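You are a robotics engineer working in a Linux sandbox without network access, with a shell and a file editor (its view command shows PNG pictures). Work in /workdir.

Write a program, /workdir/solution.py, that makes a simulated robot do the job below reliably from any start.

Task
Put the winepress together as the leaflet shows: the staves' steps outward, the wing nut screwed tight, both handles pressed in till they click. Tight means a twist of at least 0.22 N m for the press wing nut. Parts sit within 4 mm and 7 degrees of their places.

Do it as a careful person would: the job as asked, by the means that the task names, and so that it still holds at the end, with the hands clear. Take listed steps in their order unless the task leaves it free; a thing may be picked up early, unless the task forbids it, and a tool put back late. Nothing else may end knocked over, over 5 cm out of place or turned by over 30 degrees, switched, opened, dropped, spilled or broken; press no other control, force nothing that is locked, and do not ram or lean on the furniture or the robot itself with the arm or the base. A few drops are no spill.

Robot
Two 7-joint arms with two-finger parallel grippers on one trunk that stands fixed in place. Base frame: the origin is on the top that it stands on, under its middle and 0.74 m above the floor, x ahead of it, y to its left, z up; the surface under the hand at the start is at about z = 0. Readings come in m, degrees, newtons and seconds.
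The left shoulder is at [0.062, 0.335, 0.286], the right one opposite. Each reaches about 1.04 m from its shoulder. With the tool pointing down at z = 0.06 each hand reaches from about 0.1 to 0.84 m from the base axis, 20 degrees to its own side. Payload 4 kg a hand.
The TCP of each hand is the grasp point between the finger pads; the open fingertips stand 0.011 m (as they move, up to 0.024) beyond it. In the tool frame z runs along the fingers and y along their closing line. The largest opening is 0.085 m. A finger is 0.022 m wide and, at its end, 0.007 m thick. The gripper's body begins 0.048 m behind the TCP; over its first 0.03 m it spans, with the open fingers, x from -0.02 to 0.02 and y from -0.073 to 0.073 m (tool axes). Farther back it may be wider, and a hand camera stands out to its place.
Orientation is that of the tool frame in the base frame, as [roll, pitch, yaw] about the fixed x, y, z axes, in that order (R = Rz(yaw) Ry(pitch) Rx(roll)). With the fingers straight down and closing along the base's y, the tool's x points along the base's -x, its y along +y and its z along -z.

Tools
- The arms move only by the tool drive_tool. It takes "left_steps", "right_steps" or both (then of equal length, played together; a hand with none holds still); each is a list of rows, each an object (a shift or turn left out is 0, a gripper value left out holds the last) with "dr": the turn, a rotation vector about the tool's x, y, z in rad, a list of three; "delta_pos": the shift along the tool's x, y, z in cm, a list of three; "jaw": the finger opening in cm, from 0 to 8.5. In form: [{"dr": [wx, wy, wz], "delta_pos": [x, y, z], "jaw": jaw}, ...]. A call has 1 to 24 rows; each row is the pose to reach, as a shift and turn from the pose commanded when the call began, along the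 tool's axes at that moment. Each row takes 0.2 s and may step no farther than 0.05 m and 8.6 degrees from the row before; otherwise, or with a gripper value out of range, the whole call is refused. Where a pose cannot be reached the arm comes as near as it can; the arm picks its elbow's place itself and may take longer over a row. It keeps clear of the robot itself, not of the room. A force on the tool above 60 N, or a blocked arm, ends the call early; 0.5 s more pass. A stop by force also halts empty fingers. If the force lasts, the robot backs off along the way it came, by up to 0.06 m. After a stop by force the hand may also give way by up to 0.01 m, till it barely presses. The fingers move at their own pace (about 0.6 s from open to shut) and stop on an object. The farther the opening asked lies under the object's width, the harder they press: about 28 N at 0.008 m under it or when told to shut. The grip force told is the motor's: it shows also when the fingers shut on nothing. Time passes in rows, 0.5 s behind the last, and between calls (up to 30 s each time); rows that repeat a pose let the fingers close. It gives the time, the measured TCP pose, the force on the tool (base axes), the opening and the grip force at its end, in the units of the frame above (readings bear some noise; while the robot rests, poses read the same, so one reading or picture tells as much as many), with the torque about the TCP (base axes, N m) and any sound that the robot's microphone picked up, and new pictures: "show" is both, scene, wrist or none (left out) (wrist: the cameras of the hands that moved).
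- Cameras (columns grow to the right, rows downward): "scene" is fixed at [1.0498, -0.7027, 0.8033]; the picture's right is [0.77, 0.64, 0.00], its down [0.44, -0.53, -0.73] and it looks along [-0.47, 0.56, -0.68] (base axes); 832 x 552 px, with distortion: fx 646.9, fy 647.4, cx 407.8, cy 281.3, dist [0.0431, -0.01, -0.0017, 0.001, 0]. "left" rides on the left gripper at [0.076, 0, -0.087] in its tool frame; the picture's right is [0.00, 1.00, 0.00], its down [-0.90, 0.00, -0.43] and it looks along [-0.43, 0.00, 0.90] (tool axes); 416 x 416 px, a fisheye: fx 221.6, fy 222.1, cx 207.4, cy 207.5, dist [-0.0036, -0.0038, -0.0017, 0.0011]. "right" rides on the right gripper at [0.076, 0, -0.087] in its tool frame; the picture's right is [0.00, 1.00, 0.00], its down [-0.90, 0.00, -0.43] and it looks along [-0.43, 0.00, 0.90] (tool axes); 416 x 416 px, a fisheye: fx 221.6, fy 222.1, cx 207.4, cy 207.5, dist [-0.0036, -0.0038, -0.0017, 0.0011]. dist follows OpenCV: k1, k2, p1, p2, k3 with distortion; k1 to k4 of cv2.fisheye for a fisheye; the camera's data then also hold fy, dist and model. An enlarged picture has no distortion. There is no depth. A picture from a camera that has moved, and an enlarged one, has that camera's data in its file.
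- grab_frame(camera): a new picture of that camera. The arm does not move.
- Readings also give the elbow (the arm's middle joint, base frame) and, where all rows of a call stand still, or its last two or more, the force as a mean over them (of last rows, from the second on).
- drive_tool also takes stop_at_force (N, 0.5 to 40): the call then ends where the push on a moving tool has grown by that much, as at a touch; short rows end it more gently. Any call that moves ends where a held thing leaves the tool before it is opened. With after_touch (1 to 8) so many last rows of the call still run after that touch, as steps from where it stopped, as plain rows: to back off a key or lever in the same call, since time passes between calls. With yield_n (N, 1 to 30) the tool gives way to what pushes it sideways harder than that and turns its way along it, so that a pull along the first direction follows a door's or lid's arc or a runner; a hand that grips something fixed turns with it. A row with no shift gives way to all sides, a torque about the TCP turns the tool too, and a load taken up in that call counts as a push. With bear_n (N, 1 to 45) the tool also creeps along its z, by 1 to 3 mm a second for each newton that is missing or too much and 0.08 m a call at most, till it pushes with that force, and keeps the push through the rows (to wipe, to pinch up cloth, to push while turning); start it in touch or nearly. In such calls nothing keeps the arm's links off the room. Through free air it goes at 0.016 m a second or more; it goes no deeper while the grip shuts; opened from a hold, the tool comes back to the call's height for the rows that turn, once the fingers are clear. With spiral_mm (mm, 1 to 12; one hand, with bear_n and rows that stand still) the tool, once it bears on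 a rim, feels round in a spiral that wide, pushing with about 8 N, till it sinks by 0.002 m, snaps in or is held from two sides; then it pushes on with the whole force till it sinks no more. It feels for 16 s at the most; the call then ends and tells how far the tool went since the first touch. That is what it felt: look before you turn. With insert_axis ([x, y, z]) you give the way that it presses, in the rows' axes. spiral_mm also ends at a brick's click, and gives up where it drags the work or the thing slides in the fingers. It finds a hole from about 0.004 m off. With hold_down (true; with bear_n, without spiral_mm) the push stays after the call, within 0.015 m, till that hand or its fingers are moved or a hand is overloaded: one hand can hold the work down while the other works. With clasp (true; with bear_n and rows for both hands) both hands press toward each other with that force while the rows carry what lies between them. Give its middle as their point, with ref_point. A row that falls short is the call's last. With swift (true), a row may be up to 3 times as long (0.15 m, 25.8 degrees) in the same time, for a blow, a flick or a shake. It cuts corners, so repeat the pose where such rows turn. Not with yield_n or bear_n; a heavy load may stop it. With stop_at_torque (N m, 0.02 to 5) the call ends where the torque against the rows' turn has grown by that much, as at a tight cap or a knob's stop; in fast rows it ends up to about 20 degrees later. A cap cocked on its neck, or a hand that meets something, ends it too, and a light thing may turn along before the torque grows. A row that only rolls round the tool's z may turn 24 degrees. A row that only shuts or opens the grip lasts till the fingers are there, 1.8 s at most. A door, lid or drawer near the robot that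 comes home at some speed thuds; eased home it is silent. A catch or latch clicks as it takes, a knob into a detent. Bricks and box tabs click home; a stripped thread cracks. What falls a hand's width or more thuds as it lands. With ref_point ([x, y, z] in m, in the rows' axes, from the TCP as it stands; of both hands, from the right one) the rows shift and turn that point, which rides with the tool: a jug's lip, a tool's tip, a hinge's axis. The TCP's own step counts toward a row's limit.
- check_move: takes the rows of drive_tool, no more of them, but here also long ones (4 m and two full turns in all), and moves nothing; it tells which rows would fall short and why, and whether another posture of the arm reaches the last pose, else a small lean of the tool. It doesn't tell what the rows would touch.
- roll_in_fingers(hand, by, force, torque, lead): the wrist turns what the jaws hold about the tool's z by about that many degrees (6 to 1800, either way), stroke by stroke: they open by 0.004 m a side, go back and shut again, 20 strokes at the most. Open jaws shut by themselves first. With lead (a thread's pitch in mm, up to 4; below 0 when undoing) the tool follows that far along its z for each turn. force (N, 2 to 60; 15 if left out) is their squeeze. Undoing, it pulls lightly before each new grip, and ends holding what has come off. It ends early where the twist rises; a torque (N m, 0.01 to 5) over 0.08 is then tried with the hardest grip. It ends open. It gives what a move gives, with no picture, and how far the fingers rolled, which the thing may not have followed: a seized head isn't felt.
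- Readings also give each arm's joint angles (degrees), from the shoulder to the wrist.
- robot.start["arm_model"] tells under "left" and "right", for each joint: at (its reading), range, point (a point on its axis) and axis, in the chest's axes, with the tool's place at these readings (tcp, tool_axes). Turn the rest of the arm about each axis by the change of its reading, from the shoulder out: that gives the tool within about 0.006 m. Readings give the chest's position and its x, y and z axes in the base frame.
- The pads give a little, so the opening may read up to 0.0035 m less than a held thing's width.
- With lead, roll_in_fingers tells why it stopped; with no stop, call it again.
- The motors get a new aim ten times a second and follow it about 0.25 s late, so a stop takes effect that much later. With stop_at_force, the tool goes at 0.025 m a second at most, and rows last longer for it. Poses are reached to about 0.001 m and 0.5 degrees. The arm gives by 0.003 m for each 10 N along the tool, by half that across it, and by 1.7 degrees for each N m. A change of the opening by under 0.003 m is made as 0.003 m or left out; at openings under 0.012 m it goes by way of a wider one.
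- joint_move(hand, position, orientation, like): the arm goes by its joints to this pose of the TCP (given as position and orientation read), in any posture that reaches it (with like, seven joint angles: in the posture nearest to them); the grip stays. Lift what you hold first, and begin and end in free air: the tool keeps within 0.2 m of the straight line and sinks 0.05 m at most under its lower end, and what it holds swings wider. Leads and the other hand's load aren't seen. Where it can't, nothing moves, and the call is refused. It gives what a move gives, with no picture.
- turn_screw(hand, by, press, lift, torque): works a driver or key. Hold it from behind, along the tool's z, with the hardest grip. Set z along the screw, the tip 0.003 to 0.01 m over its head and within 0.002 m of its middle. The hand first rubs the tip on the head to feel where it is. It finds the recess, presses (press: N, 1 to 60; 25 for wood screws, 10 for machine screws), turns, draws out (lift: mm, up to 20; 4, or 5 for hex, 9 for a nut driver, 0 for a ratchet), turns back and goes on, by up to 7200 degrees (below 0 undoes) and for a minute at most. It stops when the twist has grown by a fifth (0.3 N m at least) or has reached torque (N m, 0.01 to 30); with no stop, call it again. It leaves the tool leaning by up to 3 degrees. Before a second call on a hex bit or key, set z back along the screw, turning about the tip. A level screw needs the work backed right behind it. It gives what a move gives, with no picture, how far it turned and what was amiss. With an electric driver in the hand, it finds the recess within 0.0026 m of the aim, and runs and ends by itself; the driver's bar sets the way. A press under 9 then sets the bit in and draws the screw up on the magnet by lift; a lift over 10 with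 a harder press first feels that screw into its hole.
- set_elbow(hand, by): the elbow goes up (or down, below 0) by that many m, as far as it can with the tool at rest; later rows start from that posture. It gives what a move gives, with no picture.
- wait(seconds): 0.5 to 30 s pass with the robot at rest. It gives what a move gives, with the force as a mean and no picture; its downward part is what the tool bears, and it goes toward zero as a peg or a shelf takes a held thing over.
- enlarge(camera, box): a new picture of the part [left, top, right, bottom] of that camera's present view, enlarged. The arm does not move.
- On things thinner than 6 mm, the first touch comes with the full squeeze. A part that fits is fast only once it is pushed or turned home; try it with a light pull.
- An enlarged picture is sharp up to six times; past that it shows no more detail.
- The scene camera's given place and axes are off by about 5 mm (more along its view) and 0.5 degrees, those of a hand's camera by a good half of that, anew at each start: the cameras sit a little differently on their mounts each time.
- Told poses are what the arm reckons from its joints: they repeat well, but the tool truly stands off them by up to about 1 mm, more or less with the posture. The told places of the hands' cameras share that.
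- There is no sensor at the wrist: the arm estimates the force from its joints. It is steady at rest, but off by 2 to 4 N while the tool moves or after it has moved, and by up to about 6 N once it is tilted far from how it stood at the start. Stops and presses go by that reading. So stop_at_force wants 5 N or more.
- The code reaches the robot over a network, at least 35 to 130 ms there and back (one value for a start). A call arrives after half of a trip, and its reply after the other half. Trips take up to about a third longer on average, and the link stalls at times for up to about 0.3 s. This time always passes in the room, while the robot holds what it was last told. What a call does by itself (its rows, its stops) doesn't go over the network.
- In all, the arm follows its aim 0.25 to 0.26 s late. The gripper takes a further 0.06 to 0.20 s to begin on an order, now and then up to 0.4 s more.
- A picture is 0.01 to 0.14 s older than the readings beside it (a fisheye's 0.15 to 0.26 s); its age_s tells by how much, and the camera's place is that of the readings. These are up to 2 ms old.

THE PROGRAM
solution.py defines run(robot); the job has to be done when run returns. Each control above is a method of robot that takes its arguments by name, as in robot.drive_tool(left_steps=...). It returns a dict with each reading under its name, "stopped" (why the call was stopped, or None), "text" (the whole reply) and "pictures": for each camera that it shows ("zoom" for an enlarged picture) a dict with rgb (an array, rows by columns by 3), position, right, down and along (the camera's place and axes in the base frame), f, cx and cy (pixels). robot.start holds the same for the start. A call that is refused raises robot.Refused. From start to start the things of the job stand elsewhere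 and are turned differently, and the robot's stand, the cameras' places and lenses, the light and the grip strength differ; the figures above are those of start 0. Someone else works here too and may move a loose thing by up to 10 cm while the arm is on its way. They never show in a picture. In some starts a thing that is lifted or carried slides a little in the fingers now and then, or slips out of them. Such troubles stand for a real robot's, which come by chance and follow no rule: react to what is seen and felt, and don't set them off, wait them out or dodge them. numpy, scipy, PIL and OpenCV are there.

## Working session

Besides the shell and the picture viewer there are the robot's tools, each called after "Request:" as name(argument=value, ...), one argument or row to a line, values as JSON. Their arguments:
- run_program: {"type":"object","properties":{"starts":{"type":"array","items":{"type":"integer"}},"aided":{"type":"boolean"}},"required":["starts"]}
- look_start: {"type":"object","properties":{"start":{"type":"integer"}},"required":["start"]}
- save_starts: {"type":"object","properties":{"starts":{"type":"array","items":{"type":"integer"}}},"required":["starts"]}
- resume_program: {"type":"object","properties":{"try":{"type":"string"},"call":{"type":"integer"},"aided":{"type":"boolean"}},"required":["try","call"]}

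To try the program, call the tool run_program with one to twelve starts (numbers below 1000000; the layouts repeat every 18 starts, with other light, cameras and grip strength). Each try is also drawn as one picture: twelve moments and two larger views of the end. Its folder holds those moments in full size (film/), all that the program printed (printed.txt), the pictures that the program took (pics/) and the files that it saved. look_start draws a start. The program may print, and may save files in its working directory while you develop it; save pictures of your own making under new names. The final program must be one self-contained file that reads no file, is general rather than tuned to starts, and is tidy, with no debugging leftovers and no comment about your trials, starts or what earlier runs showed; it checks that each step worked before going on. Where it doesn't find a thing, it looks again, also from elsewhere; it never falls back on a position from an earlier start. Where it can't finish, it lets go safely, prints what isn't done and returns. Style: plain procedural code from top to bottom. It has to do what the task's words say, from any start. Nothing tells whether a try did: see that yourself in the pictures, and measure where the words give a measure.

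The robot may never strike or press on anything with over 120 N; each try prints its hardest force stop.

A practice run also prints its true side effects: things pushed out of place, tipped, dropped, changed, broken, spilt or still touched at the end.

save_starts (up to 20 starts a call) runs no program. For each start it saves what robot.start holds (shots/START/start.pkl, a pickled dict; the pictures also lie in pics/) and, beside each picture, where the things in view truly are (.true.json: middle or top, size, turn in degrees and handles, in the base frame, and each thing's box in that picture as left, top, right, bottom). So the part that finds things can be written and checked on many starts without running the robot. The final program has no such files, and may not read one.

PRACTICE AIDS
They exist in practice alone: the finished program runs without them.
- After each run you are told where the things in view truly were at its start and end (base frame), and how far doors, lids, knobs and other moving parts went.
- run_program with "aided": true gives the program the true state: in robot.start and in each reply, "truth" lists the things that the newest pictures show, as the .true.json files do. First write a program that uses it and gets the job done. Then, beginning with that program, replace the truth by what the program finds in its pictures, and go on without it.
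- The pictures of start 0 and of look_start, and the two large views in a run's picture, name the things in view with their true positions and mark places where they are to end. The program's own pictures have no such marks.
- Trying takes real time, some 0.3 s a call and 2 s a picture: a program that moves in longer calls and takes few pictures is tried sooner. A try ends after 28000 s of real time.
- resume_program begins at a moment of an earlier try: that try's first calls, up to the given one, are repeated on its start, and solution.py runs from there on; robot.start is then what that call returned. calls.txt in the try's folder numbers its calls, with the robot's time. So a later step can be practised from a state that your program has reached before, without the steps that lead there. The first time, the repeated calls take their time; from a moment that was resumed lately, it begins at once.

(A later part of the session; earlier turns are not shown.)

```bash
cd /workdir; cat dev/d_fit.py dev/e_arm.py
```

```text
# ---------------------------------------------------------------- pictures and edge fitting

MOUNT = {}
FINE = (3 * MM, 2 * MM, 1.2 * MM)


def make_view(picture, camera, solids=()):
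    """A picture with its camera's data; solids are the robot's parts that may be in the way."""
    u, _, vt = np.linalg.svd(np.column_stack([picture['right'], picture['down'], picture['along']]))
    image = cv2.GaussianBlur(np.asarray(picture['rgb'], np.float32), (0, 0), 0.7)
    return dict(camera=camera, told=frame(picture['position'], u @ vt), nudge=np.zeros(6), image=image,
                f=np.array([picture['f'], picture.get('fy', picture['f'])]),
                c=np.array([picture['cx'], picture['cy']]), lens=picture.get('model'),
                dist=picture.get('dist'), solids=list(solids))


def small_move(twist):
    return frame(twist[:3], turn(twist[3:]))


def camera_pose(view):
    return view['told'] @ small_move(MOUNT[view['camera']]['offset'] + view['nudge'])


def pixels(view, points):
    """Pixel places of points given in the camera's frame."""
    x, y, z = points[..., 0], points[..., 1], np.maximum(points[..., 2], 1e-4)
    k = view['dist']
    if view['lens'] == 'fisheye':
        r = np.maximum(np.hypot(x, y), 1e-9)
        a = np.arctan2(r, points[..., 2])
        s = a * a
        gain = a * (1 + s * (k[0] + s * (k[1] + s * (k[2] + s * k[3])))) / r
        x, y = x * gain, y * gain
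    else:
        x, y = x / z, y / z
        if view['lens']:
            s = np.minimum(x * x + y * y, 1.2)
            gain = 1 + s * (k[0] + s * (k[1] + s * k[4]))
            x, y = (x * gain + 2 * k[2] * x * y + k[3] * (s + 2 * x * x),
                    y * gain + k[2] * (s + 2 * y * y) + 2 * k[3] * x * y)
    return np.stack([x, y], -1) * view['f'] + view['c']


def project(view, points):
    return pixels(view, carry(inverse(camera_pose(view)), points))


def in_picture(view, uv, margin=3):
    height, width = view['image'].shape[:2]
    inside = ((uv >= margin) & (uv <= np.array([width, height]) - 1 - margin)).all(-1)
    if view['lens'] == 'fisheye':
        inside &= np.linalg.norm(uv - view['c'], axis=-1) < 1.02 * view['f'][0]
    return inside


def sample(image, uv):
    return cv2.remap(image, uv.astype(np.float32), None, cv2.INTER_LINEAR, borderMode=cv2.BORDER_REPLICATE)


def seen_edges(view, body, others):
    """The body's edge samples that this view can show, in the body's own frame."""
    eye = camera_pose(view)[:3, 3]
    own_eye = carry(inverse(body['pose']), eye)
    edges = outline(body['model'], own_eye)
    sight = unit(edges[:, :3] - own_eye)
    points = carry(body['pose'], edges[:, :3])
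    keep = in_picture(view, project(view, points)) & (np.abs((sight * edges[:, 3:]).sum(1)) < 0.95)
    edges, points = edges[keep], points[keep]
    keep = ~hidden(edges[:, :3], own_eye, body['model']['solids'])
    keep &= ~hidden(points, eye, view['solids'], 0.0)
    for other in others:
        if other is not body:
            back = inverse(other['pose'])
            keep &= ~hidden(carry(back, points), carry(back, eye), other['model']['solids'])
    return edges[keep]


def match_edges(view, pose, edges, reach):
    """Looks across each edge sample, up to reach, for the picture's edge.

    Gives each sample's place, the direction it was searched in (camera axes), how far off the
    edge was found, and how clear it is (0 to 1).
    """
    relative = inverse(camera_pose(view)) @ pose
    points = carry(relative, edges[:, :3])
    uv = pixels(view, points)
    slopes = np.stack([pixels(view, points + 1e-5 * axis) - uv for axis in (X, Y, Z)], -1) / 1e-5
    tangent = unit(np.einsum('nij,nj->ni', slopes, edges[:, 3:] @ relative[:3, :3].T))
    normal = tangent[:, ::-1] * (1, -1)
    across = np.einsum('ni,nij->nj', normal, slopes)
    scale = np.linalg.norm(across, axis=1)
    span = np.maximum(reach * scale, 2.0)
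    steps = int(np.clip(np.ceil(np.median(span)), 4, 24))
    pitch = span / steps
    offsets = np.arange(-steps - 3, steps + 4)[None] * pitch[:, None]
    places = uv[:, None] + offsets[..., None] * normal[:, None]
    spread = np.clip(0.5 * MM * scale, 0.7, 2.0)[:, None, None] * tangent[:, None]
    strips = [sample(view['image'], places + k * spread) for k in (-2, -1, 0, 1, 2)]
    profile = np.mean(strips, 0)
    light = profile[:, 2:-2].mean(-1) + 40
    wide = (profile[:, 4:] - profile[:, :-4] + profile[:, 3:-1] - profile[:, 1:-3]) / 6
    strength = np.linalg.norm(wide, axis=-1) / np.minimum(pitch, 1)[:, None] / light
    lengthwise = np.linalg.norm(strips[3] - strips[1], axis=-1)[:, 2:-2] / light
    lengthwise /= 2 * np.linalg.norm(spread, axis=-1)
    before, here, after = strength[:, :-2], strength[:, 1:-1], strength[:, 2:]
    clear = np.maximum(here - 0.7 * lengthwise[:, 1:-1] - 0.004, 0) * ((here >= before) & (here > after))
    clear = clear / (clear + 0.02)
    merit = clear * (here / here.max(1, keepdims=True).clip(1e-9)) ** 0.3
    merit *= np.exp(-0.8 * (np.arange(-steps, steps + 1) / steps) ** 2)
    row, best = np.arange(len(uv)), merit.argmax(1)
    a, b, c = before[row, best], here[row, best], after[row, best]
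    fraction = np.clip(0.5 * (a - c) / np.minimum(a - 2 * b + c, -1e-9), -0.5, 0.5)
    miss = (best - steps + fraction) * pitch / scale
    return points, across / scale[:, None], miss, clear[row, best], scale


def make_body(model, pose, freedom=None):
    """A model at a pose; freedom is its spread (shift and turn, base axes), None if it is fixed."""
    return dict(model=model, pose=np.array(pose, float), freedom=freedom)


def fit(views, bodies, reaches, others=(), cameras=(), nudged=False):
    """Moves the free bodies, and the mounts of the named cameras, till edges and pictures agree.

    With nudged, each view may also move by as much as an arm misjudges its own pose. Each body
    gets its support: the share of its visible edges that the pictures show.
    """
    free = [b for b in bodies if b['freedom'] is not None]
    starts = [b['pose'].copy() for b in free]
    size = 6 * (len(free) + len(cameras) + len(views) * nudged)
    column = {id(b): 6 * k for k, b in enumerate(free)}
    column.update({c: 6 * (len(free) + k) for k, c in enumerate(cameras)})
    if nudged:
        column.update({id(v): 6 * (len(free) + len(cameras) + k) for k, v in enumerate(views)})
    everything = list(bodies) + [o for o in others if not any(o is b for b in bodies)]
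    normal = np.eye(size)
    for reach in reaches:
        pairs = [(v, b, seen_edges(v, b, everything)) for v in views for b in bodies]
        pairs = [pair for pair in pairs if len(pair[2]) >= 4]
        for _ in range(2):
            prior, offset = np.zeros((size, size)), np.zeros(size)
            for body, start in zip(free, starts):
                at = slice(column[id(body)], column[id(body)] + 6)
                spread = np.asarray(body['freedom'], float)
                prior[at, at] = np.diag(spread ** -2.0) if spread.ndim == 1 else np.linalg.inv(spread)
                offset[at] = np.r_[body['pose'][:3, 3] - start[:3, 3], turn_vector(body['pose'] @ inverse(start))]
            for camera in cameras:
                at = slice(column[camera], column[camera] + 6)
                prior[at, at] = np.diag(MOUNT[camera]['spread'] ** -2.0)
                offset[at] = MOUNT[camera]['offset']
            for view in views if nudged else ():
                at = slice(column[id(view)], column[id(view)] + 6)
                prior[at, at] = np.diag(np.repeat([0.3 * MM, 0.05 * DEG], 3) ** -2.0)
                offset[at] = view['nudge']
            rows, misses, weights, widths = [np.zeros((0, size))], [[]], [[]], [[]]
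            for view, body, edges in pairs:
                points, across, miss, clear, scale = match_edges(view, body['pose'], edges, reach)
                block = np.zeros((len(miss), size))
                if id(body) in column:
                    eye = camera_pose(view)
                    way = across @ eye[:3, :3].T
                    lever = carry(eye, points) - body['pose'][:3, 3]
                    block[:, column[id(body)]:][:, :6] = np.hstack([way, np.cross(lever, way)])
                for key in (view['camera'], id(view)):
                    if key in column:
                        block[:, column[key]:][:, :6] = -np.hstack([across, np.cross(points, across)])
                noise = np.hypot(np.hypot(0.2 * MM, 0.4 / scale), 0.1 * reach)
                rows.append(block)
                misses.append(miss)
                weights.append(clear / noise ** 2 * min(1, 60 / len(miss)))
                widths.append(np.hypot(noise, 0.25 * reach))
            rows, misses, weights, widths = map(np.concatenate, (rows, misses, weights, widths))
            step = np.zeros(size)
            for loose in (3, 2, 1, 1) if size else ():
                trust = weights / (1 + ((misses - rows @ step) / (widths * loose)) ** 2) ** 1.5
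                normal = prior + rows.T @ (rows * trust[:, None])
                step = np.linalg.solve(normal, rows.T @ (trust * misses) - prior @ offset)
            for body in free:
                move = step[column[id(body)]:][:6]
                body['pose'] = frame(body['pose'][:3, 3] + move[:3], turn(move[3:]) @ body['pose'][:3, :3])
            for camera in cameras:
                MOUNT[camera]['offset'] = MOUNT[camera]['offset'] + step[column[camera]:][:6]
            for view in views if nudged else ():
                view['nudge'] = view['nudge'] + step[column[id(view)]:][:6]
    spread = np.sqrt(np.abs(np.diag(np.linalg.inv(normal)))) if size else None
    for body in bodies:
        body['support'], body['shown'] = support(views, body, everything)
        if id(body) in column:
            body['doubt'] = spread[column[id(body)]:][:6]


def support(views, body, others=()):
    """The share of a body's visible edges that lie on edges of the pictures, and their number."""
    votes = []
    for view in views:
        edges = seen_edges(view, body, others)
        if len(edges) >= 4:
            _, _, miss, clear, scale = match_edges(view, body['pose'], edges, 1.2 * MM)
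            votes.extend(np.minimum(2 * clear, 1) * (np.abs(miss) < np.maximum(0.8 * MM, 1 / scale)))
    return (float(np.mean(votes)) if votes else 0.0), len(votes)


def reset_mounts():
    for camera, shift, angle in (('left', 3, 0.35), ('right', 3, 0.35), ('scene', 8, 0.6)):
        MOUNT[camera] = dict(offset=np.zeros(6), spread=np.repeat([shift * MM, angle * DEG], 3))


# ---------------------------------------------------------------- arms

HANDS = ('left', 'right')
CAMERAS = HANDS + ('scene',)
UPPER_ARM, FOREARM = 0.4208, 0.3143
DOWN = np.diag([1.0, -1.0, -1.0])
LINK = {}
READ = {}
ARM = {}
LENS = {}
WORLD = []
FITTED = []
MISTAKEN = []
EMPTIED = set()
HEARD = set()


class Trouble(Exception):
    """A step did not work out."""


def other(hand):
    return HANDS[1 - HANDS.index(hand)]


def hand_for(point):
    return 'left' if point[1] > 0 else 'right'


def tool(hand):
    angles = READ[hand + '_orientation']
    return frame(READ[hand + '_position'], Rotation.from_euler('xyz', angles, degrees=True).as_matrix())


def opening(hand):
    return READ[hand + '_opening']


def force(hand):
    return np.array(READ[hand + '_force'], float)


def act(control, **arguments):
    """Calls one of the robot's controls and keeps the readings and the held parts' poses up to date."""
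    reply = getattr(LINK['robot'], control)(**arguments)
    READ.update(reply)
    for line_of_text in reply['text'].splitlines():
        if line_of_text.startswith('heard'):
            HEARD.update(re.findall('[a-z]+', line_of_text))
    for hand in HANDS:
        if ARM[hand]['held']:
            ARM[hand]['held']['pose'] = tool(hand) @ ARM[hand]['grip']
    return reply


def connect(robot):
    for store in (LINK, READ, WORLD, FITTED, MISTAKEN, EMPTIED, HEARD):
        store.clear()
    LINK['robot'] = robot
    READ.update(robot.start)
    reset_mounts()
    for camera, picture in robot.start['pictures'].items():
        LENS[camera] = make_view(picture, camera)
    for hand in HANDS:
        shoulder = np.array(robot.start['arm_model'][hand]['point'][1]) + READ['chest position']
        ARM[hand] = dict(aim=tool(hand), held=None, grip=None, shoulder=shoulder,
                         eye=inverse(tool(hand)) @ LENS[hand]['told'])


def pointing(position, yaw, lean=(0, 0, 0)):
    """A tool pose: fingers down, the camera on the side given by yaw, then leaned by a turn vector."""
    return frame(position, turn(lean) @ turn(Z * yaw) @ DOWN)


def wrist_of(pose):
    return pose[:3, 3] - 0.3095 * pose[:3, 2]


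def bearing(hand, pose):
    return heading(wrist_of(pose) - ARM[hand]['shoulder'])


def yaw_and_lean(hand, pose):
    """The inverse of pointing, with the yaw that lies within the last joint's range."""
    lean = swing(-Z, pose[:3, 2])
    ahead = bearing(hand, pose)
    return ahead + wrap(heading(lean.T @ pose[:3, 0]) - ahead), turn_vector(lean)


def posture(hand, pose):
    """The joint angles (degrees) that reach a pose with the elbow up, and the arm's stretch."""
    span = wrist_of(pose) - ARM[hand]['shoulder']
    stretch, upper, fore = np.linalg.norm(span), UPPER_ARM, FOREARM
    elbow = np.arccos(np.clip((stretch ** 2 - upper ** 2 - fore ** 2) / (2 * upper * fore), -1, 1))
    shoulder = angle_between(span, Z) - np.arctan2(fore * np.sin(elbow), upper + fore * np.cos(elbow))
    local = (turn(Z * heading(span)) @ turn(Y * (shoulder + elbow))).T @ pose[:3, :3]
    twist, bend = heading(local[:, 2]), angle_between(local[:, 2], Z)
    roll = wrap(heading((turn(Z * twist) @ turn(Y * bend)).T @ local[:, 0]) - np.pi)
    side = np.sign(ARM[hand]['shoulder'][1])
    return np.array([-side * heading(span), shoulder, 0, elbow, side * twist, bend, side * roll]) / DEG, stretch


def strain(hand, pose):
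    """How awkward a pose is for the arm: 0 is easy, 1 or more is out of reach."""
    angles, stretch = posture(hand, pose)
    return max(0, (stretch - 0.66) / 0.058, (0.31 - stretch) / 0.06, (angles[5] - 100) / 14, (28 - angles[5]) / 20,
               (abs(angles[4]) - 50) / 50, (abs(angles[6]) - 110) / 50)


def eased(hand, pose):
    """The pose, with the tool leaned away from the shoulder or toward it as far as the arm needs to reach it."""
    axis = DEG * level(bearing(hand, pose) - np.pi / 2)
    for _ in range(40):
        stretch = distance(wrist_of(pose), ARM[hand]['shoulder'])
        if 0.255 < stretch < 0.72:
            break
        pose = frame(pose[:3, 3], turn(axis * np.sign(stretch - 0.5)) @ pose[:3, :3])
    return pose


def between(hand, start, goal, step=0.04, swivel=7.3 * DEG):
    """Poses along the straight way from start to goal, the goal included."""
    (yaw0, lean0), (yaw1, lean1) = yaw_and_lean(hand, start), yaw_and_lean(hand, goal)
    angle = abs(yaw1 - yaw0) + distance(lean0, lean1)
    count = int(max(1, np.ceil(distance(start[:3, 3], goal[:3, 3]) / step), np.ceil(angle / swivel)))
    return [pointing(start[:3, 3] + s * (goal[:3, 3] - start[:3, 3]), yaw0 + s * (yaw1 - yaw0),
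                     lean0 + s * (lean1 - lean0)) for s in np.arange(1, count + 1) / count]


def rows_to(hand, poses):
    steps = [inverse(ARM[hand]['aim']) @ pose for pose in poses]
    return [dict(delta_pos=(100 * s[:3, 3]).tolist(), dr=turn_vector(s).tolist()) for s in steps]


def drive(hand, poses, jaw=None, **options):
    """Drives through the poses, in as many calls as it takes; gives the last reply."""
    arm = ARM[hand]
    while True:
        batch, poses = poses[:24], poses[24:]
        rows = rows_to(hand, batch)
        if jaw is not None:
            rows[0]['jaw'] = float(np.clip(100 * jaw, 0, 8.5))
        reply = act('drive_tool', **{hand + '_steps': rows}, **options)
        arm['aim'] = tool(hand) if reply['stopped'] or 'bear_n' in options else batch[-1]
        if arm['held'] and (opening(hand) < arm['width'] - 5 * MM or 'left the tool' in str(reply['stopped'])):
            lost, arm['held'] = arm['held'], None
            forget(lost)
            LINK['last'] = middle_of(lost)
            set_jaw(hand, arm['width'] + 6 * MM)
            raise Trouble(f'the {NAME[lost["kind"]]} slipped out of the fingers')
        if reply['stopped'] or not poses:
            return reply


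def settle(hand):
    """In free air the tool stands where it was told to, so its reading mends the reckoned aim."""
    miss = inverse(ARM[hand]['aim']) @ tool(hand)
    far = np.linalg.norm(miss[:3, 3]) > 1.5 * MM or np.linalg.norm(turn_vector(miss)) > 0.8 * DEG
    share = 1.0 if far else 0.3
    ARM[hand]['aim'] = ARM[hand]['aim'] @ frame(share * miss[:3, 3], turn(share * turn_vector(miss)))


def go(hand, *goals, jaw=None, step=0.04):
    """Moves through free air along straight lines."""
    poses, start = [], ARM[hand]['aim']
    if jaw is None and all(np.allclose(goal, start, atol=0.2 * MM) for goal in goals):
        return
    for goal in goals:
        poses += between(hand, start, goal, step)
        start = goal
    reply = drive(hand, poses + poses[-1:], jaw)
    settle(hand)
    if reply['stopped']:
        raise Trouble(f'the {hand} arm was stopped: {reply["stopped"]}')


def set_jaw(hand, jaw):
    drive(hand, [ARM[hand]['aim']], jaw)


def swing_to(hand, pose):
    """Goes to a pose high over the table by the joints, into the elbow-up posture."""
    angles = Rotation.from_matrix(pose[:3, :3]).as_euler('xyz', degrees=True)
    act('joint_move', hand=hand, position=pose[:3, 3].tolist(), orientation=angles.tolist(),
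        like=posture(hand, pose)[0].tolist())
    ARM[hand]['aim'] = tool(hand)


def home(hand):
    return pointing((0.46, np.sign(ARM[hand]['shoulder'][1]) * 0.32, 0.41), 0)


def aside(hand):
    """Where a hand waits while the other one works on its side of the table."""
    side = np.sign(ARM[hand]['shoulder'][1])
    return pointing((0.33, side * 0.6, 0.41), side * 45 * DEG)


def rise():
    """Takes both hands from wherever they start up and over to their homes."""
    for hand in HANDS:
        drive(hand, [shifted(tool(hand), Z * share * (0.42 - tool(hand)[2, 3])) for share in np.arange(1, 6) / 5])
    for hand in HANDS:
        swing_to(hand, home(hand))


# ---------------------------------------------------------------- looking

def eye_of(camera, pose=None):
    """A camera's told pose, now or with its hand at the given pose."""
    if camera == 'scene':
        return LENS[camera]['told']
    return (tool(camera) if pose is None else pose) @ ARM[camera]['eye']


def aiming(hand, target, yaw, tilt, away):
    """The tool pose from which the hand's camera has the target in the middle of its picture."""
    pose = pointing((0, 0, 0), yaw, tilt * level(yaw + np.pi / 2))
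    return shifted(pose, target - carry(eye_of(hand, pose), Z * away))


def robot_solids(camera):
    solids = []
    for hand in HANDS:
        boxes = hand_boxes(opening(hand))
        solids += placed(boxes[:11] if hand == camera else boxes, tool(hand))
        joints = [ARM[hand]['shoulder'], np.array(READ[hand + '_elbow']), wrist_of(tool(hand))]
        for a, b in zip(joints[:-1], joints[1:]):
            solids.append(drum(50, -40, distance(a, b) / MM + 40, frame(a, swing(Z, b - a)), 8))
    return solids


def look(camera, points=None, margin=10 * MM):
    """A new view: the camera's whole picture, or the part around the points, enlarged."""
    if points is None:
        picture = act('grab_frame', camera=camera)['pictures'][camera]
        return make_view(picture, camera, robot_solids(camera))
    lens = dict(LENS[camera], told=eye_of(camera))
    around = np.vstack([np.atleast_2d(points) + s * margin * axis for axis in lens['told'][:3, :2].T for s in (1, -1)])
    uv, size = project(lens, around), np.array(lens['image'].shape[1::-1])
    low, high = np.clip(uv.min(0), 0, size), np.clip(uv.max(0), 0, size)
    half = np.minimum(max((high - low).max() / 2, 30), size / 2)
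    middle = np.clip((low + high) / 2, half, size - half)
    picture = act('enlarge', camera=camera, box=[int(v) for v in np.r_[middle - half, middle + half]])['pictures']['zoom']
    return make_view(picture, camera, robot_solids(camera))


def extent(body):
    """Points that span a body, in the base frame."""
    return carry(body['pose'], body['model']['edges'][::3, :3])
```

```bash
cd /workdir; cat dev/f_find.py
```

```text
# ---------------------------------------------------------------- searching the table

WAYS = 8
TILE = 0.2
LAYER = 16 * MM
TILES = [np.array([x, y, 0]) for x in (0.3, 0.5, 0.7) for y in (-0.7, -0.5, -0.3, -0.1, 0.1, 0.3, 0.5)]
FLAT = np.array([5 * MM, 5 * MM, 1e-5, 1e-4, 1e-4, 0.2])
LOOSE = np.array([4 * MM, 4 * MM, 3 * MM, 0.1, 0.1, 0.2])
KIT = dict(stave=10, wide=1, narrow=1, plate=1, block=2, collar=1, nut=1, handle=2)

# The ways a part can rest: its lean as a turn vector, and the range and step of its yaw, in degrees.
ERECT = (0, 0, 0)
USUAL = dict(stave=[(ERECT, 360, 15)], wide=[(ERECT, 180, 5)], narrow=[(ERECT, 180, 5)], plate=[(ERECT, 1, 1)],
             block=[(ERECT, 90, 10)], collar=[(ERECT, 1, 1)], nut=[(ERECT, 180, 6), ((0, 15, 0), 360, 8)],
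             handle=[(ERECT, 1, 1), ((0, 84, 0), 360, 10)])
FALLEN = dict(stave=[(lean, 360, 5) for lean in ((0, -90, 0), (0, 95, 0), (90, 0, 0), (-90, 0, 0))],
              block=[((90, 0, 0), 180, 10)], handle=[((0, 65, 0), 360, 10), ((0, 103, 0), 360, 10)])


def edge_maps(view, scale):
    """For each of a few directions, how much more edge a pixel has than its surroundings."""
    image = cv2.GaussianBlur(view['image'], (0, 0), max(0.4, 0.5 * MM * scale))
    light = image.mean(-1, keepdims=True) + 40
    gx, gy = (cv2.Sobel(image, cv2.CV_32F, k, 1 - k) / 8 / light for k in (1, 0))
    xx, yy, xy = (gx * gx).sum(-1), (gy * gy).sum(-1), (gx * gy).sum(-1)
    strength = np.sqrt(np.hypot(xx - yy, 2 * xy))
    strength = strength ** 2 / (strength ** 2 + 0.025 ** 2)
    way = 0.5 * np.arctan2(2 * xy, xx - yy) + np.pi / 2
    maps = []
    for k in range(WAYS):
        response = strength * np.cos(way - k * np.pi / WAYS) ** 8
        maps.append(cv2.GaussianBlur(response, (0, 0), max(0.6, 1.0 * MM * scale))
                    - cv2.GaussianBlur(response, (0, 0), max(3, 7 * MM * scale)))
    return np.array(maps, np.float32)


def edge_ways(view, points, tangents):
    """Which of the edge maps belongs to each edge sample."""
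    along = project(view, points + MM * tangents) - project(view, points)
    return np.round(np.arctan2(along[:, 1], along[:, 0]) * WAYS / np.pi).astype(int) % WAYS


def lay_out(view, middle, grid, margin):
    """Prepares a view for matching round middle: its edge maps, to be laid on level planes."""
    scale = view['f'][0] / distance(camera_pose(view)[:3, 3], middle)
    pad = int(margin / grid)
    count = int(TILE / grid) + 1
    steps = (np.arange(count + 2 * pad) - pad - (count - 1) / 2) * grid
    plane = middle + np.stack(np.broadcast_arrays(steps[:, None], steps[None], 0.0), -1)
    return dict(view=view, maps=edge_maps(view, scale), plane=plane, pad=pad, count=count, grid=grid,
                middle=middle, layers={})


def layer(sheet, height):
    key = round(height / MM)
    if key not in sheet['layers']:
        view = sheet['view']
        uv = project(view, sheet['plane'] + Z * height)
        inside = in_picture(view, uv)
        u, v = np.moveaxis(np.round(uv).astype(int) * inside[..., None], -1, 0)
        sheet['layers'][key] = sheet['maps'][:, v, u] * inside
    return sheet['layers'][key]


def match_over_tile(sheet, model, pose, floors):
    """How well a model, turned and raised as pose says, matches at each place of the tile."""
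    view, count = sheet['view'], sheet['count']
    pose, eye = shifted(pose, sheet['middle']), camera_pose(view)[:3, 3]
    own_eye = carry(inverse(pose), eye)
    edges = outline(model, own_eye)
    edges = edges[np.random.RandomState(0).permutation(len(edges))[:220]]
    edges = edges[~hidden(edges[:, :3], own_eye, model['solids'])][:110]
    points, tangents = carry(pose, edges[:, :3]), edges[:, 3:] @ pose[:3, :3].T
    ways = edge_ways(view, points, tangents)
    weights = np.linalg.norm(np.cross(unit(points - eye), tangents), axis=1).astype(np.float32)
    heights = np.round(points[:, 2] / LAYER) * LAYER
    points = eye + (points - eye) * ((heights - eye[2]) / (points[:, 2] - eye[2]))[:, None]
    cells = np.round((points - sheet['middle'])[:, :2] / sheet['grid']).astype(int) + sheet['pad']
    total = np.zeros((len(floors), count, count), np.float32)
    for (i, j), height, way, weight in zip(cells, heights, ways, weights):
        if weight > 0.4 and 0 <= min(i, j) and max(i, j) <= 2 * sheet['pad']:
            for score, floor in zip(total, floors):
                score += layer(sheet, height + floor)[way, i:i + count, j:j + count]
    return total / max(np.sum(weights > 0.4), 12)


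def match_poses(sheets, model, poses, floors):
    return np.array([np.mean([match_over_tile(s, model, pose, floors) for s in sheets], 0) for pose in poses])


def guesses(sheets, model, poses, floors, most):
    """The best few places of a model in a tile, as pairs of score and pose."""
    scores, sheet = match_poses(sheets, model, poses, floors), sheets[0]
    scores = scores.reshape(-1, *scores.shape[2:])
    best = scores.max(0)
    peaks = np.argwhere(best >= cv2.dilate(best, np.ones((9, 9))))
    found = []
    for i, j in sorted(peaks, key=lambda p: -best[p[0], p[1]])[:most]:
        which, floor = divmod(scores[:, i, j].argmax(), len(floors))
        place = sheet['plane'][i + sheet['pad'], j + sheet['pad']] + Z * floors[floor]
        found.append((best[i, j], shifted(poses[which], place)))
    return found


def spins(stop, step, start=0):
    """Turns about z, in degrees, as poses."""
    return [upright((0, 0, 0), yaw * DEG) for yaw in np.arange(start, stop, step)]


def resting(kind, lean):
    """The pose of a part that lies on a level top over the origin, leaned by a turn vector in degrees."""
    pose, model = frame(rotation=turn(np.multiply(lean, DEG))), MODEL[kind]
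    return shifted(pose, -np.r_[carry(pose, model['middle'])[:2], carry(pose, model['points'])[:, 2].min()])


def new_body(kind, pose, freedom=None):
    return dict(make_body(MODEL[kind], pose, freedom), kind=kind)


def known(*kinds):
    return [body for body in WORLD if body['kind'] in kinds]


def fitted(kind):
    """The poses, in the stand's frame, of the parts of this kind that are in place."""
    return [pose for name, pose in FITTED if name == kind]


def the_stand():
    return known('stand')[0]


def forget(body):
    WORLD[:] = [b for b in WORLD if b is not body]


def all_but(*bodies):
    return [b for b in WORLD if not any(b is body for body in bodies)]


def points_of(body):
    return carry(body['pose'], body['model']['points'])


def middle_of(body):
    return carry(body['pose'], body['model']['middle'])


def raised_solids(body):
    """A body's solids in the base frame; of a mat, only what stands on it."""
    return placed(body['model']['solids'][body['kind'] in ('mat', 'rack'):], body['pose'])


def overlapping(body):
    """Whether a body stands where a known thing already is."""
    for rival in WORLD:
        apart = distance(middle_of(body), middle_of(rival))
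        if apart < body['model']['radius'] + rival['model']['radius']:
            depth = min(gap(points_of(a), raised_solids(b), 0.0) for a, b in ((body, rival), (rival, body)))
            if depth < -4 * MM or (apart < 12 * MM and rival['kind'] in KIT):
                return True
    return False


def merit(views, body):
    """How sure it is that a body is there: its support, less where little of it can be seen."""
    share, count = support(views, body, known('stand', 'leaflet', 'tub', *KIT))
    whole = len(views) * (len(body['model']['edges']) + 2 * len(body['model']['turned']))
    return share * min(1, count / (0.35 * whole))


def match_stand(stand, views):
    """Sets the stand where the views show it; gives the place that each view by itself would choose."""
    sheets = [lay_out(view, stand['pose'][:3, 3], 1.5 * MM, 0.2) for view in views]
    poses = spins(36, 3)
    peaks = [match_poses([sheet], stand['model'], poses, [0]).max((1, 2, 3)) for sheet in sheets]
    pose = poses[np.sum(peaks, 0).argmax()]
    places = [guesses([sheet], stand['model'], [pose], [0], 1)[0][1][:3, 3] for sheet in sheets]
    stand['pose'] = shifted(pose, np.median(places, 0))
    return places


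def face_spout(stand, views):
    """Turns the stand by whole sockets till its spout is where the views show it."""
    spout = frame((0, -92 * MM, 38 * MM), turn(X * 90 * DEG))
    turns = [dict(stand, pose=stand['pose'] @ spin) for spin in spins(360, 36)]
    stand['pose'] = max(turns, key=lambda s: support(views, new_body('spout', s['pose'] @ spout), [s])[0]
                        + 3 * support(views, s)[0])['pose']


def find_furnishings(views):
    """The mats, the leaflet and the tub, from each camera's whole picture."""
    found = {kind: [] for kind in ('mat', 'rack', 'leaflet', 'tub')}
    for middle in TILES:
        sheets = [lay_out(views[camera], middle, 4 * MM, 0.36) for camera in (hand_for(middle), 'scene')]
        for kind in found:
            found[kind] += guesses(sheets, MODEL[kind], spins(13, 2, -12), [0], 2)
    for kind, places in found.items():
        before = known(kind)
        WORLD[:] = all_but(*before)
        bodies = [new_body(kind, pose, FLAT) for _, pose in sorted(places, key=lambda p: -p[0])[:5]]
        for body in bodies:
            fit(list(views.values()), [body], [8 * MM, 5 * MM, 3 * MM], WORLD)
        others = known('stand', *found)
        bodies = [b for b in bodies if all(distance(middle_of(b), middle_of(m)) > 0.15 for m in others)]
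        bodies = before + [b for b in bodies if b['support'] > 0.4]
        if bodies:
            WORLD.append(max(bodies, key=lambda b: support(list(views.values()), b, WORLD)[0]))


def candidates(views, middle, kinds, fallen):
    """Parts of these kinds that may lie in the tile round middle, fitted to the views."""
    sheets = [lay_out(view, middle, 2 * MM, 0.11) for view in views]
    found = []
    for kind in kinds:
        for lean, period, step in USUAL[kind] + FALLEN.get(kind, []) * fallen:
            poses = [spin @ resting(kind, lean) for spin in spins(period, step)]
            for score, pose in guesses(sheets, MODEL[kind], poses, [0, MAT_TOP], 2 + kinds[kind]):
                body = dict(new_body(kind, pose, LOOSE), views=views, score=score)
                if score > 0.07 and not overlapping(body):
                    fit(views, [body], [3 * MM, 2 * MM, 1.2 * MM], WORLD)
                    found.append(body)
    return found


def missing():
    counts = {kind: count - len(known(kind)) - len(fitted(kind)) for kind, count in KIT.items()}
    return {kind: count for kind, count in counts.items() if count > 0}


def doubts(body):
    """How often a close look has failed to show such a part at this place."""
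    return sum(kind == body['kind'] and distance(place, middle_of(body)) < 0.02 for kind, place in MISTAKEN)


def admit(found, least):
    """Adds the most convincing candidates to the known things, as far as such parts are missing."""
    found = [body for body in found if body['support'] > 0.45]
    for body in found:
        body['merit'] = merit(body['views'], body) + body['score'] - 0.3 * max(0, doubts(body) - 1)
    for body in sorted(found, key=lambda b: -b['merit']):
        if body['merit'] > least and body['kind'] in missing() and not overlapping(body):
            WORLD.append(body)


def spot_stand(stand, views):
    """Sets the stand roughly where whole pictures show it."""
    found = []
    for middle in TILES:
        if abs(middle[1]) < 0.35:
            sheets = [lay_out(view, middle, 4 * MM, 0.24) for view in views]
            found += guesses(sheets, stand['model'], spins(36, 12), [0], 1)
    stand['pose'] = max(found, key=lambda guess: guess[0])[1]


def calibrate():
    """Finds the stand, and from views all round it, how the cameras sit on their mounts."""
    stand = new_body('stand', frame(), FLAT)
    for _ in range(3):
        reset_mounts()
        spot_stand(stand, [look(camera) for camera in CAMERAS])
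        views = [look(camera, extent(stand), 20 * MM) for camera in CAMERAS]
        middle = stand['pose'][:3, 3] + 0.07 * Z
        for hand in HANDS:
            for yaw, tilt in ((-80, 0), (0, -15), (0, 15), (80, 0)):
                yaw = bearing(hand, pointing(middle, 0)) + yaw * DEG
                go(hand, eased(hand, aiming(hand, middle, yaw, tilt * DEG, 0.3)))
                views.append(look(hand, extent(stand)))
            go(hand, home(hand))
        for view, place in zip(views, match_stand(stand, views)):
            view['nudge'][:3] = (stand['pose'][:3, 3] - place).clip(-0.02, 0.02) @ view['told'][:3, :3]
        fit(views, [stand], [3 * MM, 3 * MM, 2 * MM, 1.2 * MM, 1.2 * MM], cameras=CAMERAS, nudged=True)
        if min(support([view], stand)[0] for view in views) > 0.5:
            face_spout(stand, views)
            WORLD.append(stand)
            return
    raise Trouble('the stand was not found')


def find_press():
    """With the hands at home, finds the stand and what is built on it again."""
    stand = the_stand()
    for attempt in range(3):
        trial = dict(stand, freedom=FLAT)
        if attempt:
            spot_stand(trial, [look(camera) for camera in CAMERAS])
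        views = [look(camera, extent(trial), 20 * MM) for camera in CAMERAS]
        if attempt:
            match_stand(trial, views)
        fit(views, [trial], [3 * MM, 2 * MM, 1.2 * MM], all_but(stand), nudged=True)
        if attempt:
            face_spout(trial, views)
        if trial['support'] > 0.55:
            return move_press(trial['pose'])
    raise Trouble('the stand is not to be seen')


def move_press(pose):
    """Notes a new pose of the stand; a part that rides on it goes along."""
    stand = the_stand()
    for body in WORLD:
        if 'seat' in body:
            body['pose'] = pose @ inverse(stand['pose']) @ body['pose']
    stand['pose'] = pose


def tile_views(middle):
    corners = [middle + (i * half, j * half, z) for half, z in ((0.14, 0), (0.1, 0.11))
               for i in (1, -1) for j in (1, -1)]
    return [look(camera, corners, 0) for camera in (hand_for(middle), 'scene')]


def survey():
    """Finds the furnishings and the loose parts; a holder of the rack counts as full till it is known to be empty."""
    WORLD[:] = [body for body in WORLD if body['kind'] not in KIT or body['pose'][2, 3] > 0.03]
    find_furnishings({camera: look(camera) for camera in CAMERAS})
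    for rack in known('rack'):
        WORLD.extend(dict(new_body('stave', rack['pose'] @ frame((x * MM, y * MM, MAT_TOP))), holder=(x, y))
                     for x, y in HOLDERS if (x, y) not in EMPTIED)
    found = []
    for mat in known('rack', 'mat'):
        for middle in carry(mat['pose'], [(x, y, 0) for x in (-0.115, 0.085) for y in (-0.1, 0.1)]):
            found += candidates(tile_views(middle), middle, missing(), bool(EMPTIED))
    admit(found, 0.7)


def search(kind, near):
    """Looks all over the table, from near outward, for a part: first from home, then from above each tile."""
    tiles = sorted([near * (1, 1, 0)] + TILES, key=lambda middle: distance(middle[:2], near[:2]))
    for close in (False, True):
        found = []
        for middle in tiles:
            if close:
                hand = hand_for(middle)
                yaw = bearing(hand, pointing(middle, 0))
                travel(hand, eased(hand, aiming(hand, middle, yaw, -20 * DEG, 0.42)))
            found += candidates(tile_views(middle), middle, {kind: 1}, True)
            admit(found, 1.05)
            if known(kind):
                return
        admit(found, 0.75)
        if known(kind):
            return
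    raise Trouble(f'the {NAME[kind]} was not found')


def headroom(points, margin):
    """How far the lowest of the points is above the table, or above a mat that is widened by margin."""
    floor = np.zeros(len(points))
    for mat in known('mat', 'rack'):
        size = mat['model']['solids'][0]['reach'][:2] + margin
        floor[(np.abs(carry(inverse(mat['pose']), points)[:, :2]) < size).all(1)] = MAT_TOP
    return (points[:, 2] - floor).min()


def refit(views, body, poses, freedom, reaches=(5 * MM, 3 * MM, 2 * MM, 1.2 * MM)):
    """A copy of the body at the best fit to the views that comes of any of these first guesses."""
    trials = [dict(body, pose=pose, freedom=freedom) for pose in poses]
    for trial in trials:
        fit(views, [trial], reaches, all_but(body))
    return max(trials, key=lambda trial: trial['support'])


def lattice(a, b):
    """Shifts that cover the parallelogram from -a - b to a + b closely."""
    s, t = (np.linspace(-1, 1, 1 + 2 * round(np.linalg.norm(side) / (1.25 * MM))) for side in (a, b))
    return (s[:, None, None] * a + t[:, None] * b).reshape(-1, 3)


def turned_about(point, vector, pose):
    return shifted(frame(rotation=turn(vector)) @ shifted(pose, -point), point)


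def likeliest(views, body, poses, shifts):
    """Of the poses, each moved by each of the shifts, the three distinct ones that meet the views' edges best."""
    scores = np.zeros((len(poses), len(shifts)))
    for view in views:
        maps = edge_maps(view, view['f'][0] / distance(camera_pose(view)[:3, 3], middle_of(body)))
        for row, pose in zip(scores, poses):
            edges = seen_edges(view, dict(body, pose=pose), all_but(body))
            points = carry(pose, edges[:, :3])
            uv = project(view, points + shifts[:, None])
            inside = in_picture(view, uv)
            u, v = np.moveaxis(np.round(uv).astype(int) * inside[..., None], -1, 0)
            ways = edge_ways(view, points, edges[:, 3:] @ pose[:3, :3].T)
            row += (maps[ways, v, u] * inside).sum(1) / (len(edges) + 20)
    found, points = [], body['model']['points']
    for k in np.argsort(-scores, axis=None)[:300]:
        pose = shifted(poses[k // len(shifts)], shifts[k % len(shifts)])
        if len(found) < 3 and all(np.abs(carry(pose, points) - carry(p, points)).max() > 3 * MM for p in found):
            found.append(pose)
    return found


def grounded(view, body):
    """One view tells little of a part's distance, so it is fitted again, resting on what is under it."""
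    pose, trials = body['pose'], []
    variants = [(pose, LOOSE * (1, 1, 0.05, 1, 1, 1), 0.0)]
    if tilt_of(pose) < 12 * DEG:
        variants.append((upright(pose[:3, 3], yaw_of(pose)), FLAT, 0.06))
    ray = middle_of(body) - camera_pose(view)[:3, 3]
    for pose, freedom, bonus in variants:
        over = headroom(carry(pose, body['model']['points']), -2 * MM)
        if abs(over) < 10 * MM:
            pose = shifted(pose, -over * ray / ray[2])
        trial = refit([view], body, [pose], freedom, FINE)
        trials.append(dict(trial, merit=merit([view], trial), bonus=bonus - 0.15 * (abs(over) >= 10 * MM)))
    return most_convincing(trials)


def most_convincing(trials):
    return max(trials, key=lambda trial: trial['merit'] + trial['bonus'])


def sight(hand, body):
    """Mends a loose part's pose from a close look with the hand's camera."""
    kind, middle = body['kind'], middle_of(body)
    view = look(hand, extent(body), 20 * MM)
    poses = [turned_about(middle, Z * (yaw + flip) * DEG, body['pose'])
             for yaw in range(-12, 13, 4) for flip in range(0, 360, 180 if kind in ('stave', 'handle') else 360)]
    poses = [body['pose']] + likeliest([view], body, poses, lattice(10 * MM * X, 10 * MM * Y))
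    least = 0.62 if doubts(body) else 0.78
    forget(body)
    best = most_convincing([grounded(view, dict(body, pose=pose)) for pose in poses])
    if best['merit'] < least:
        MISTAKEN.append((kind, middle))
        if best['merit'] < 0.62:
            EMPTIED.add(body.get('holder'))
        raise Trouble(f'the {NAME[kind]} is not where it was seen')
    body['pose'] = best['pose']
    WORLD.append(body)
```

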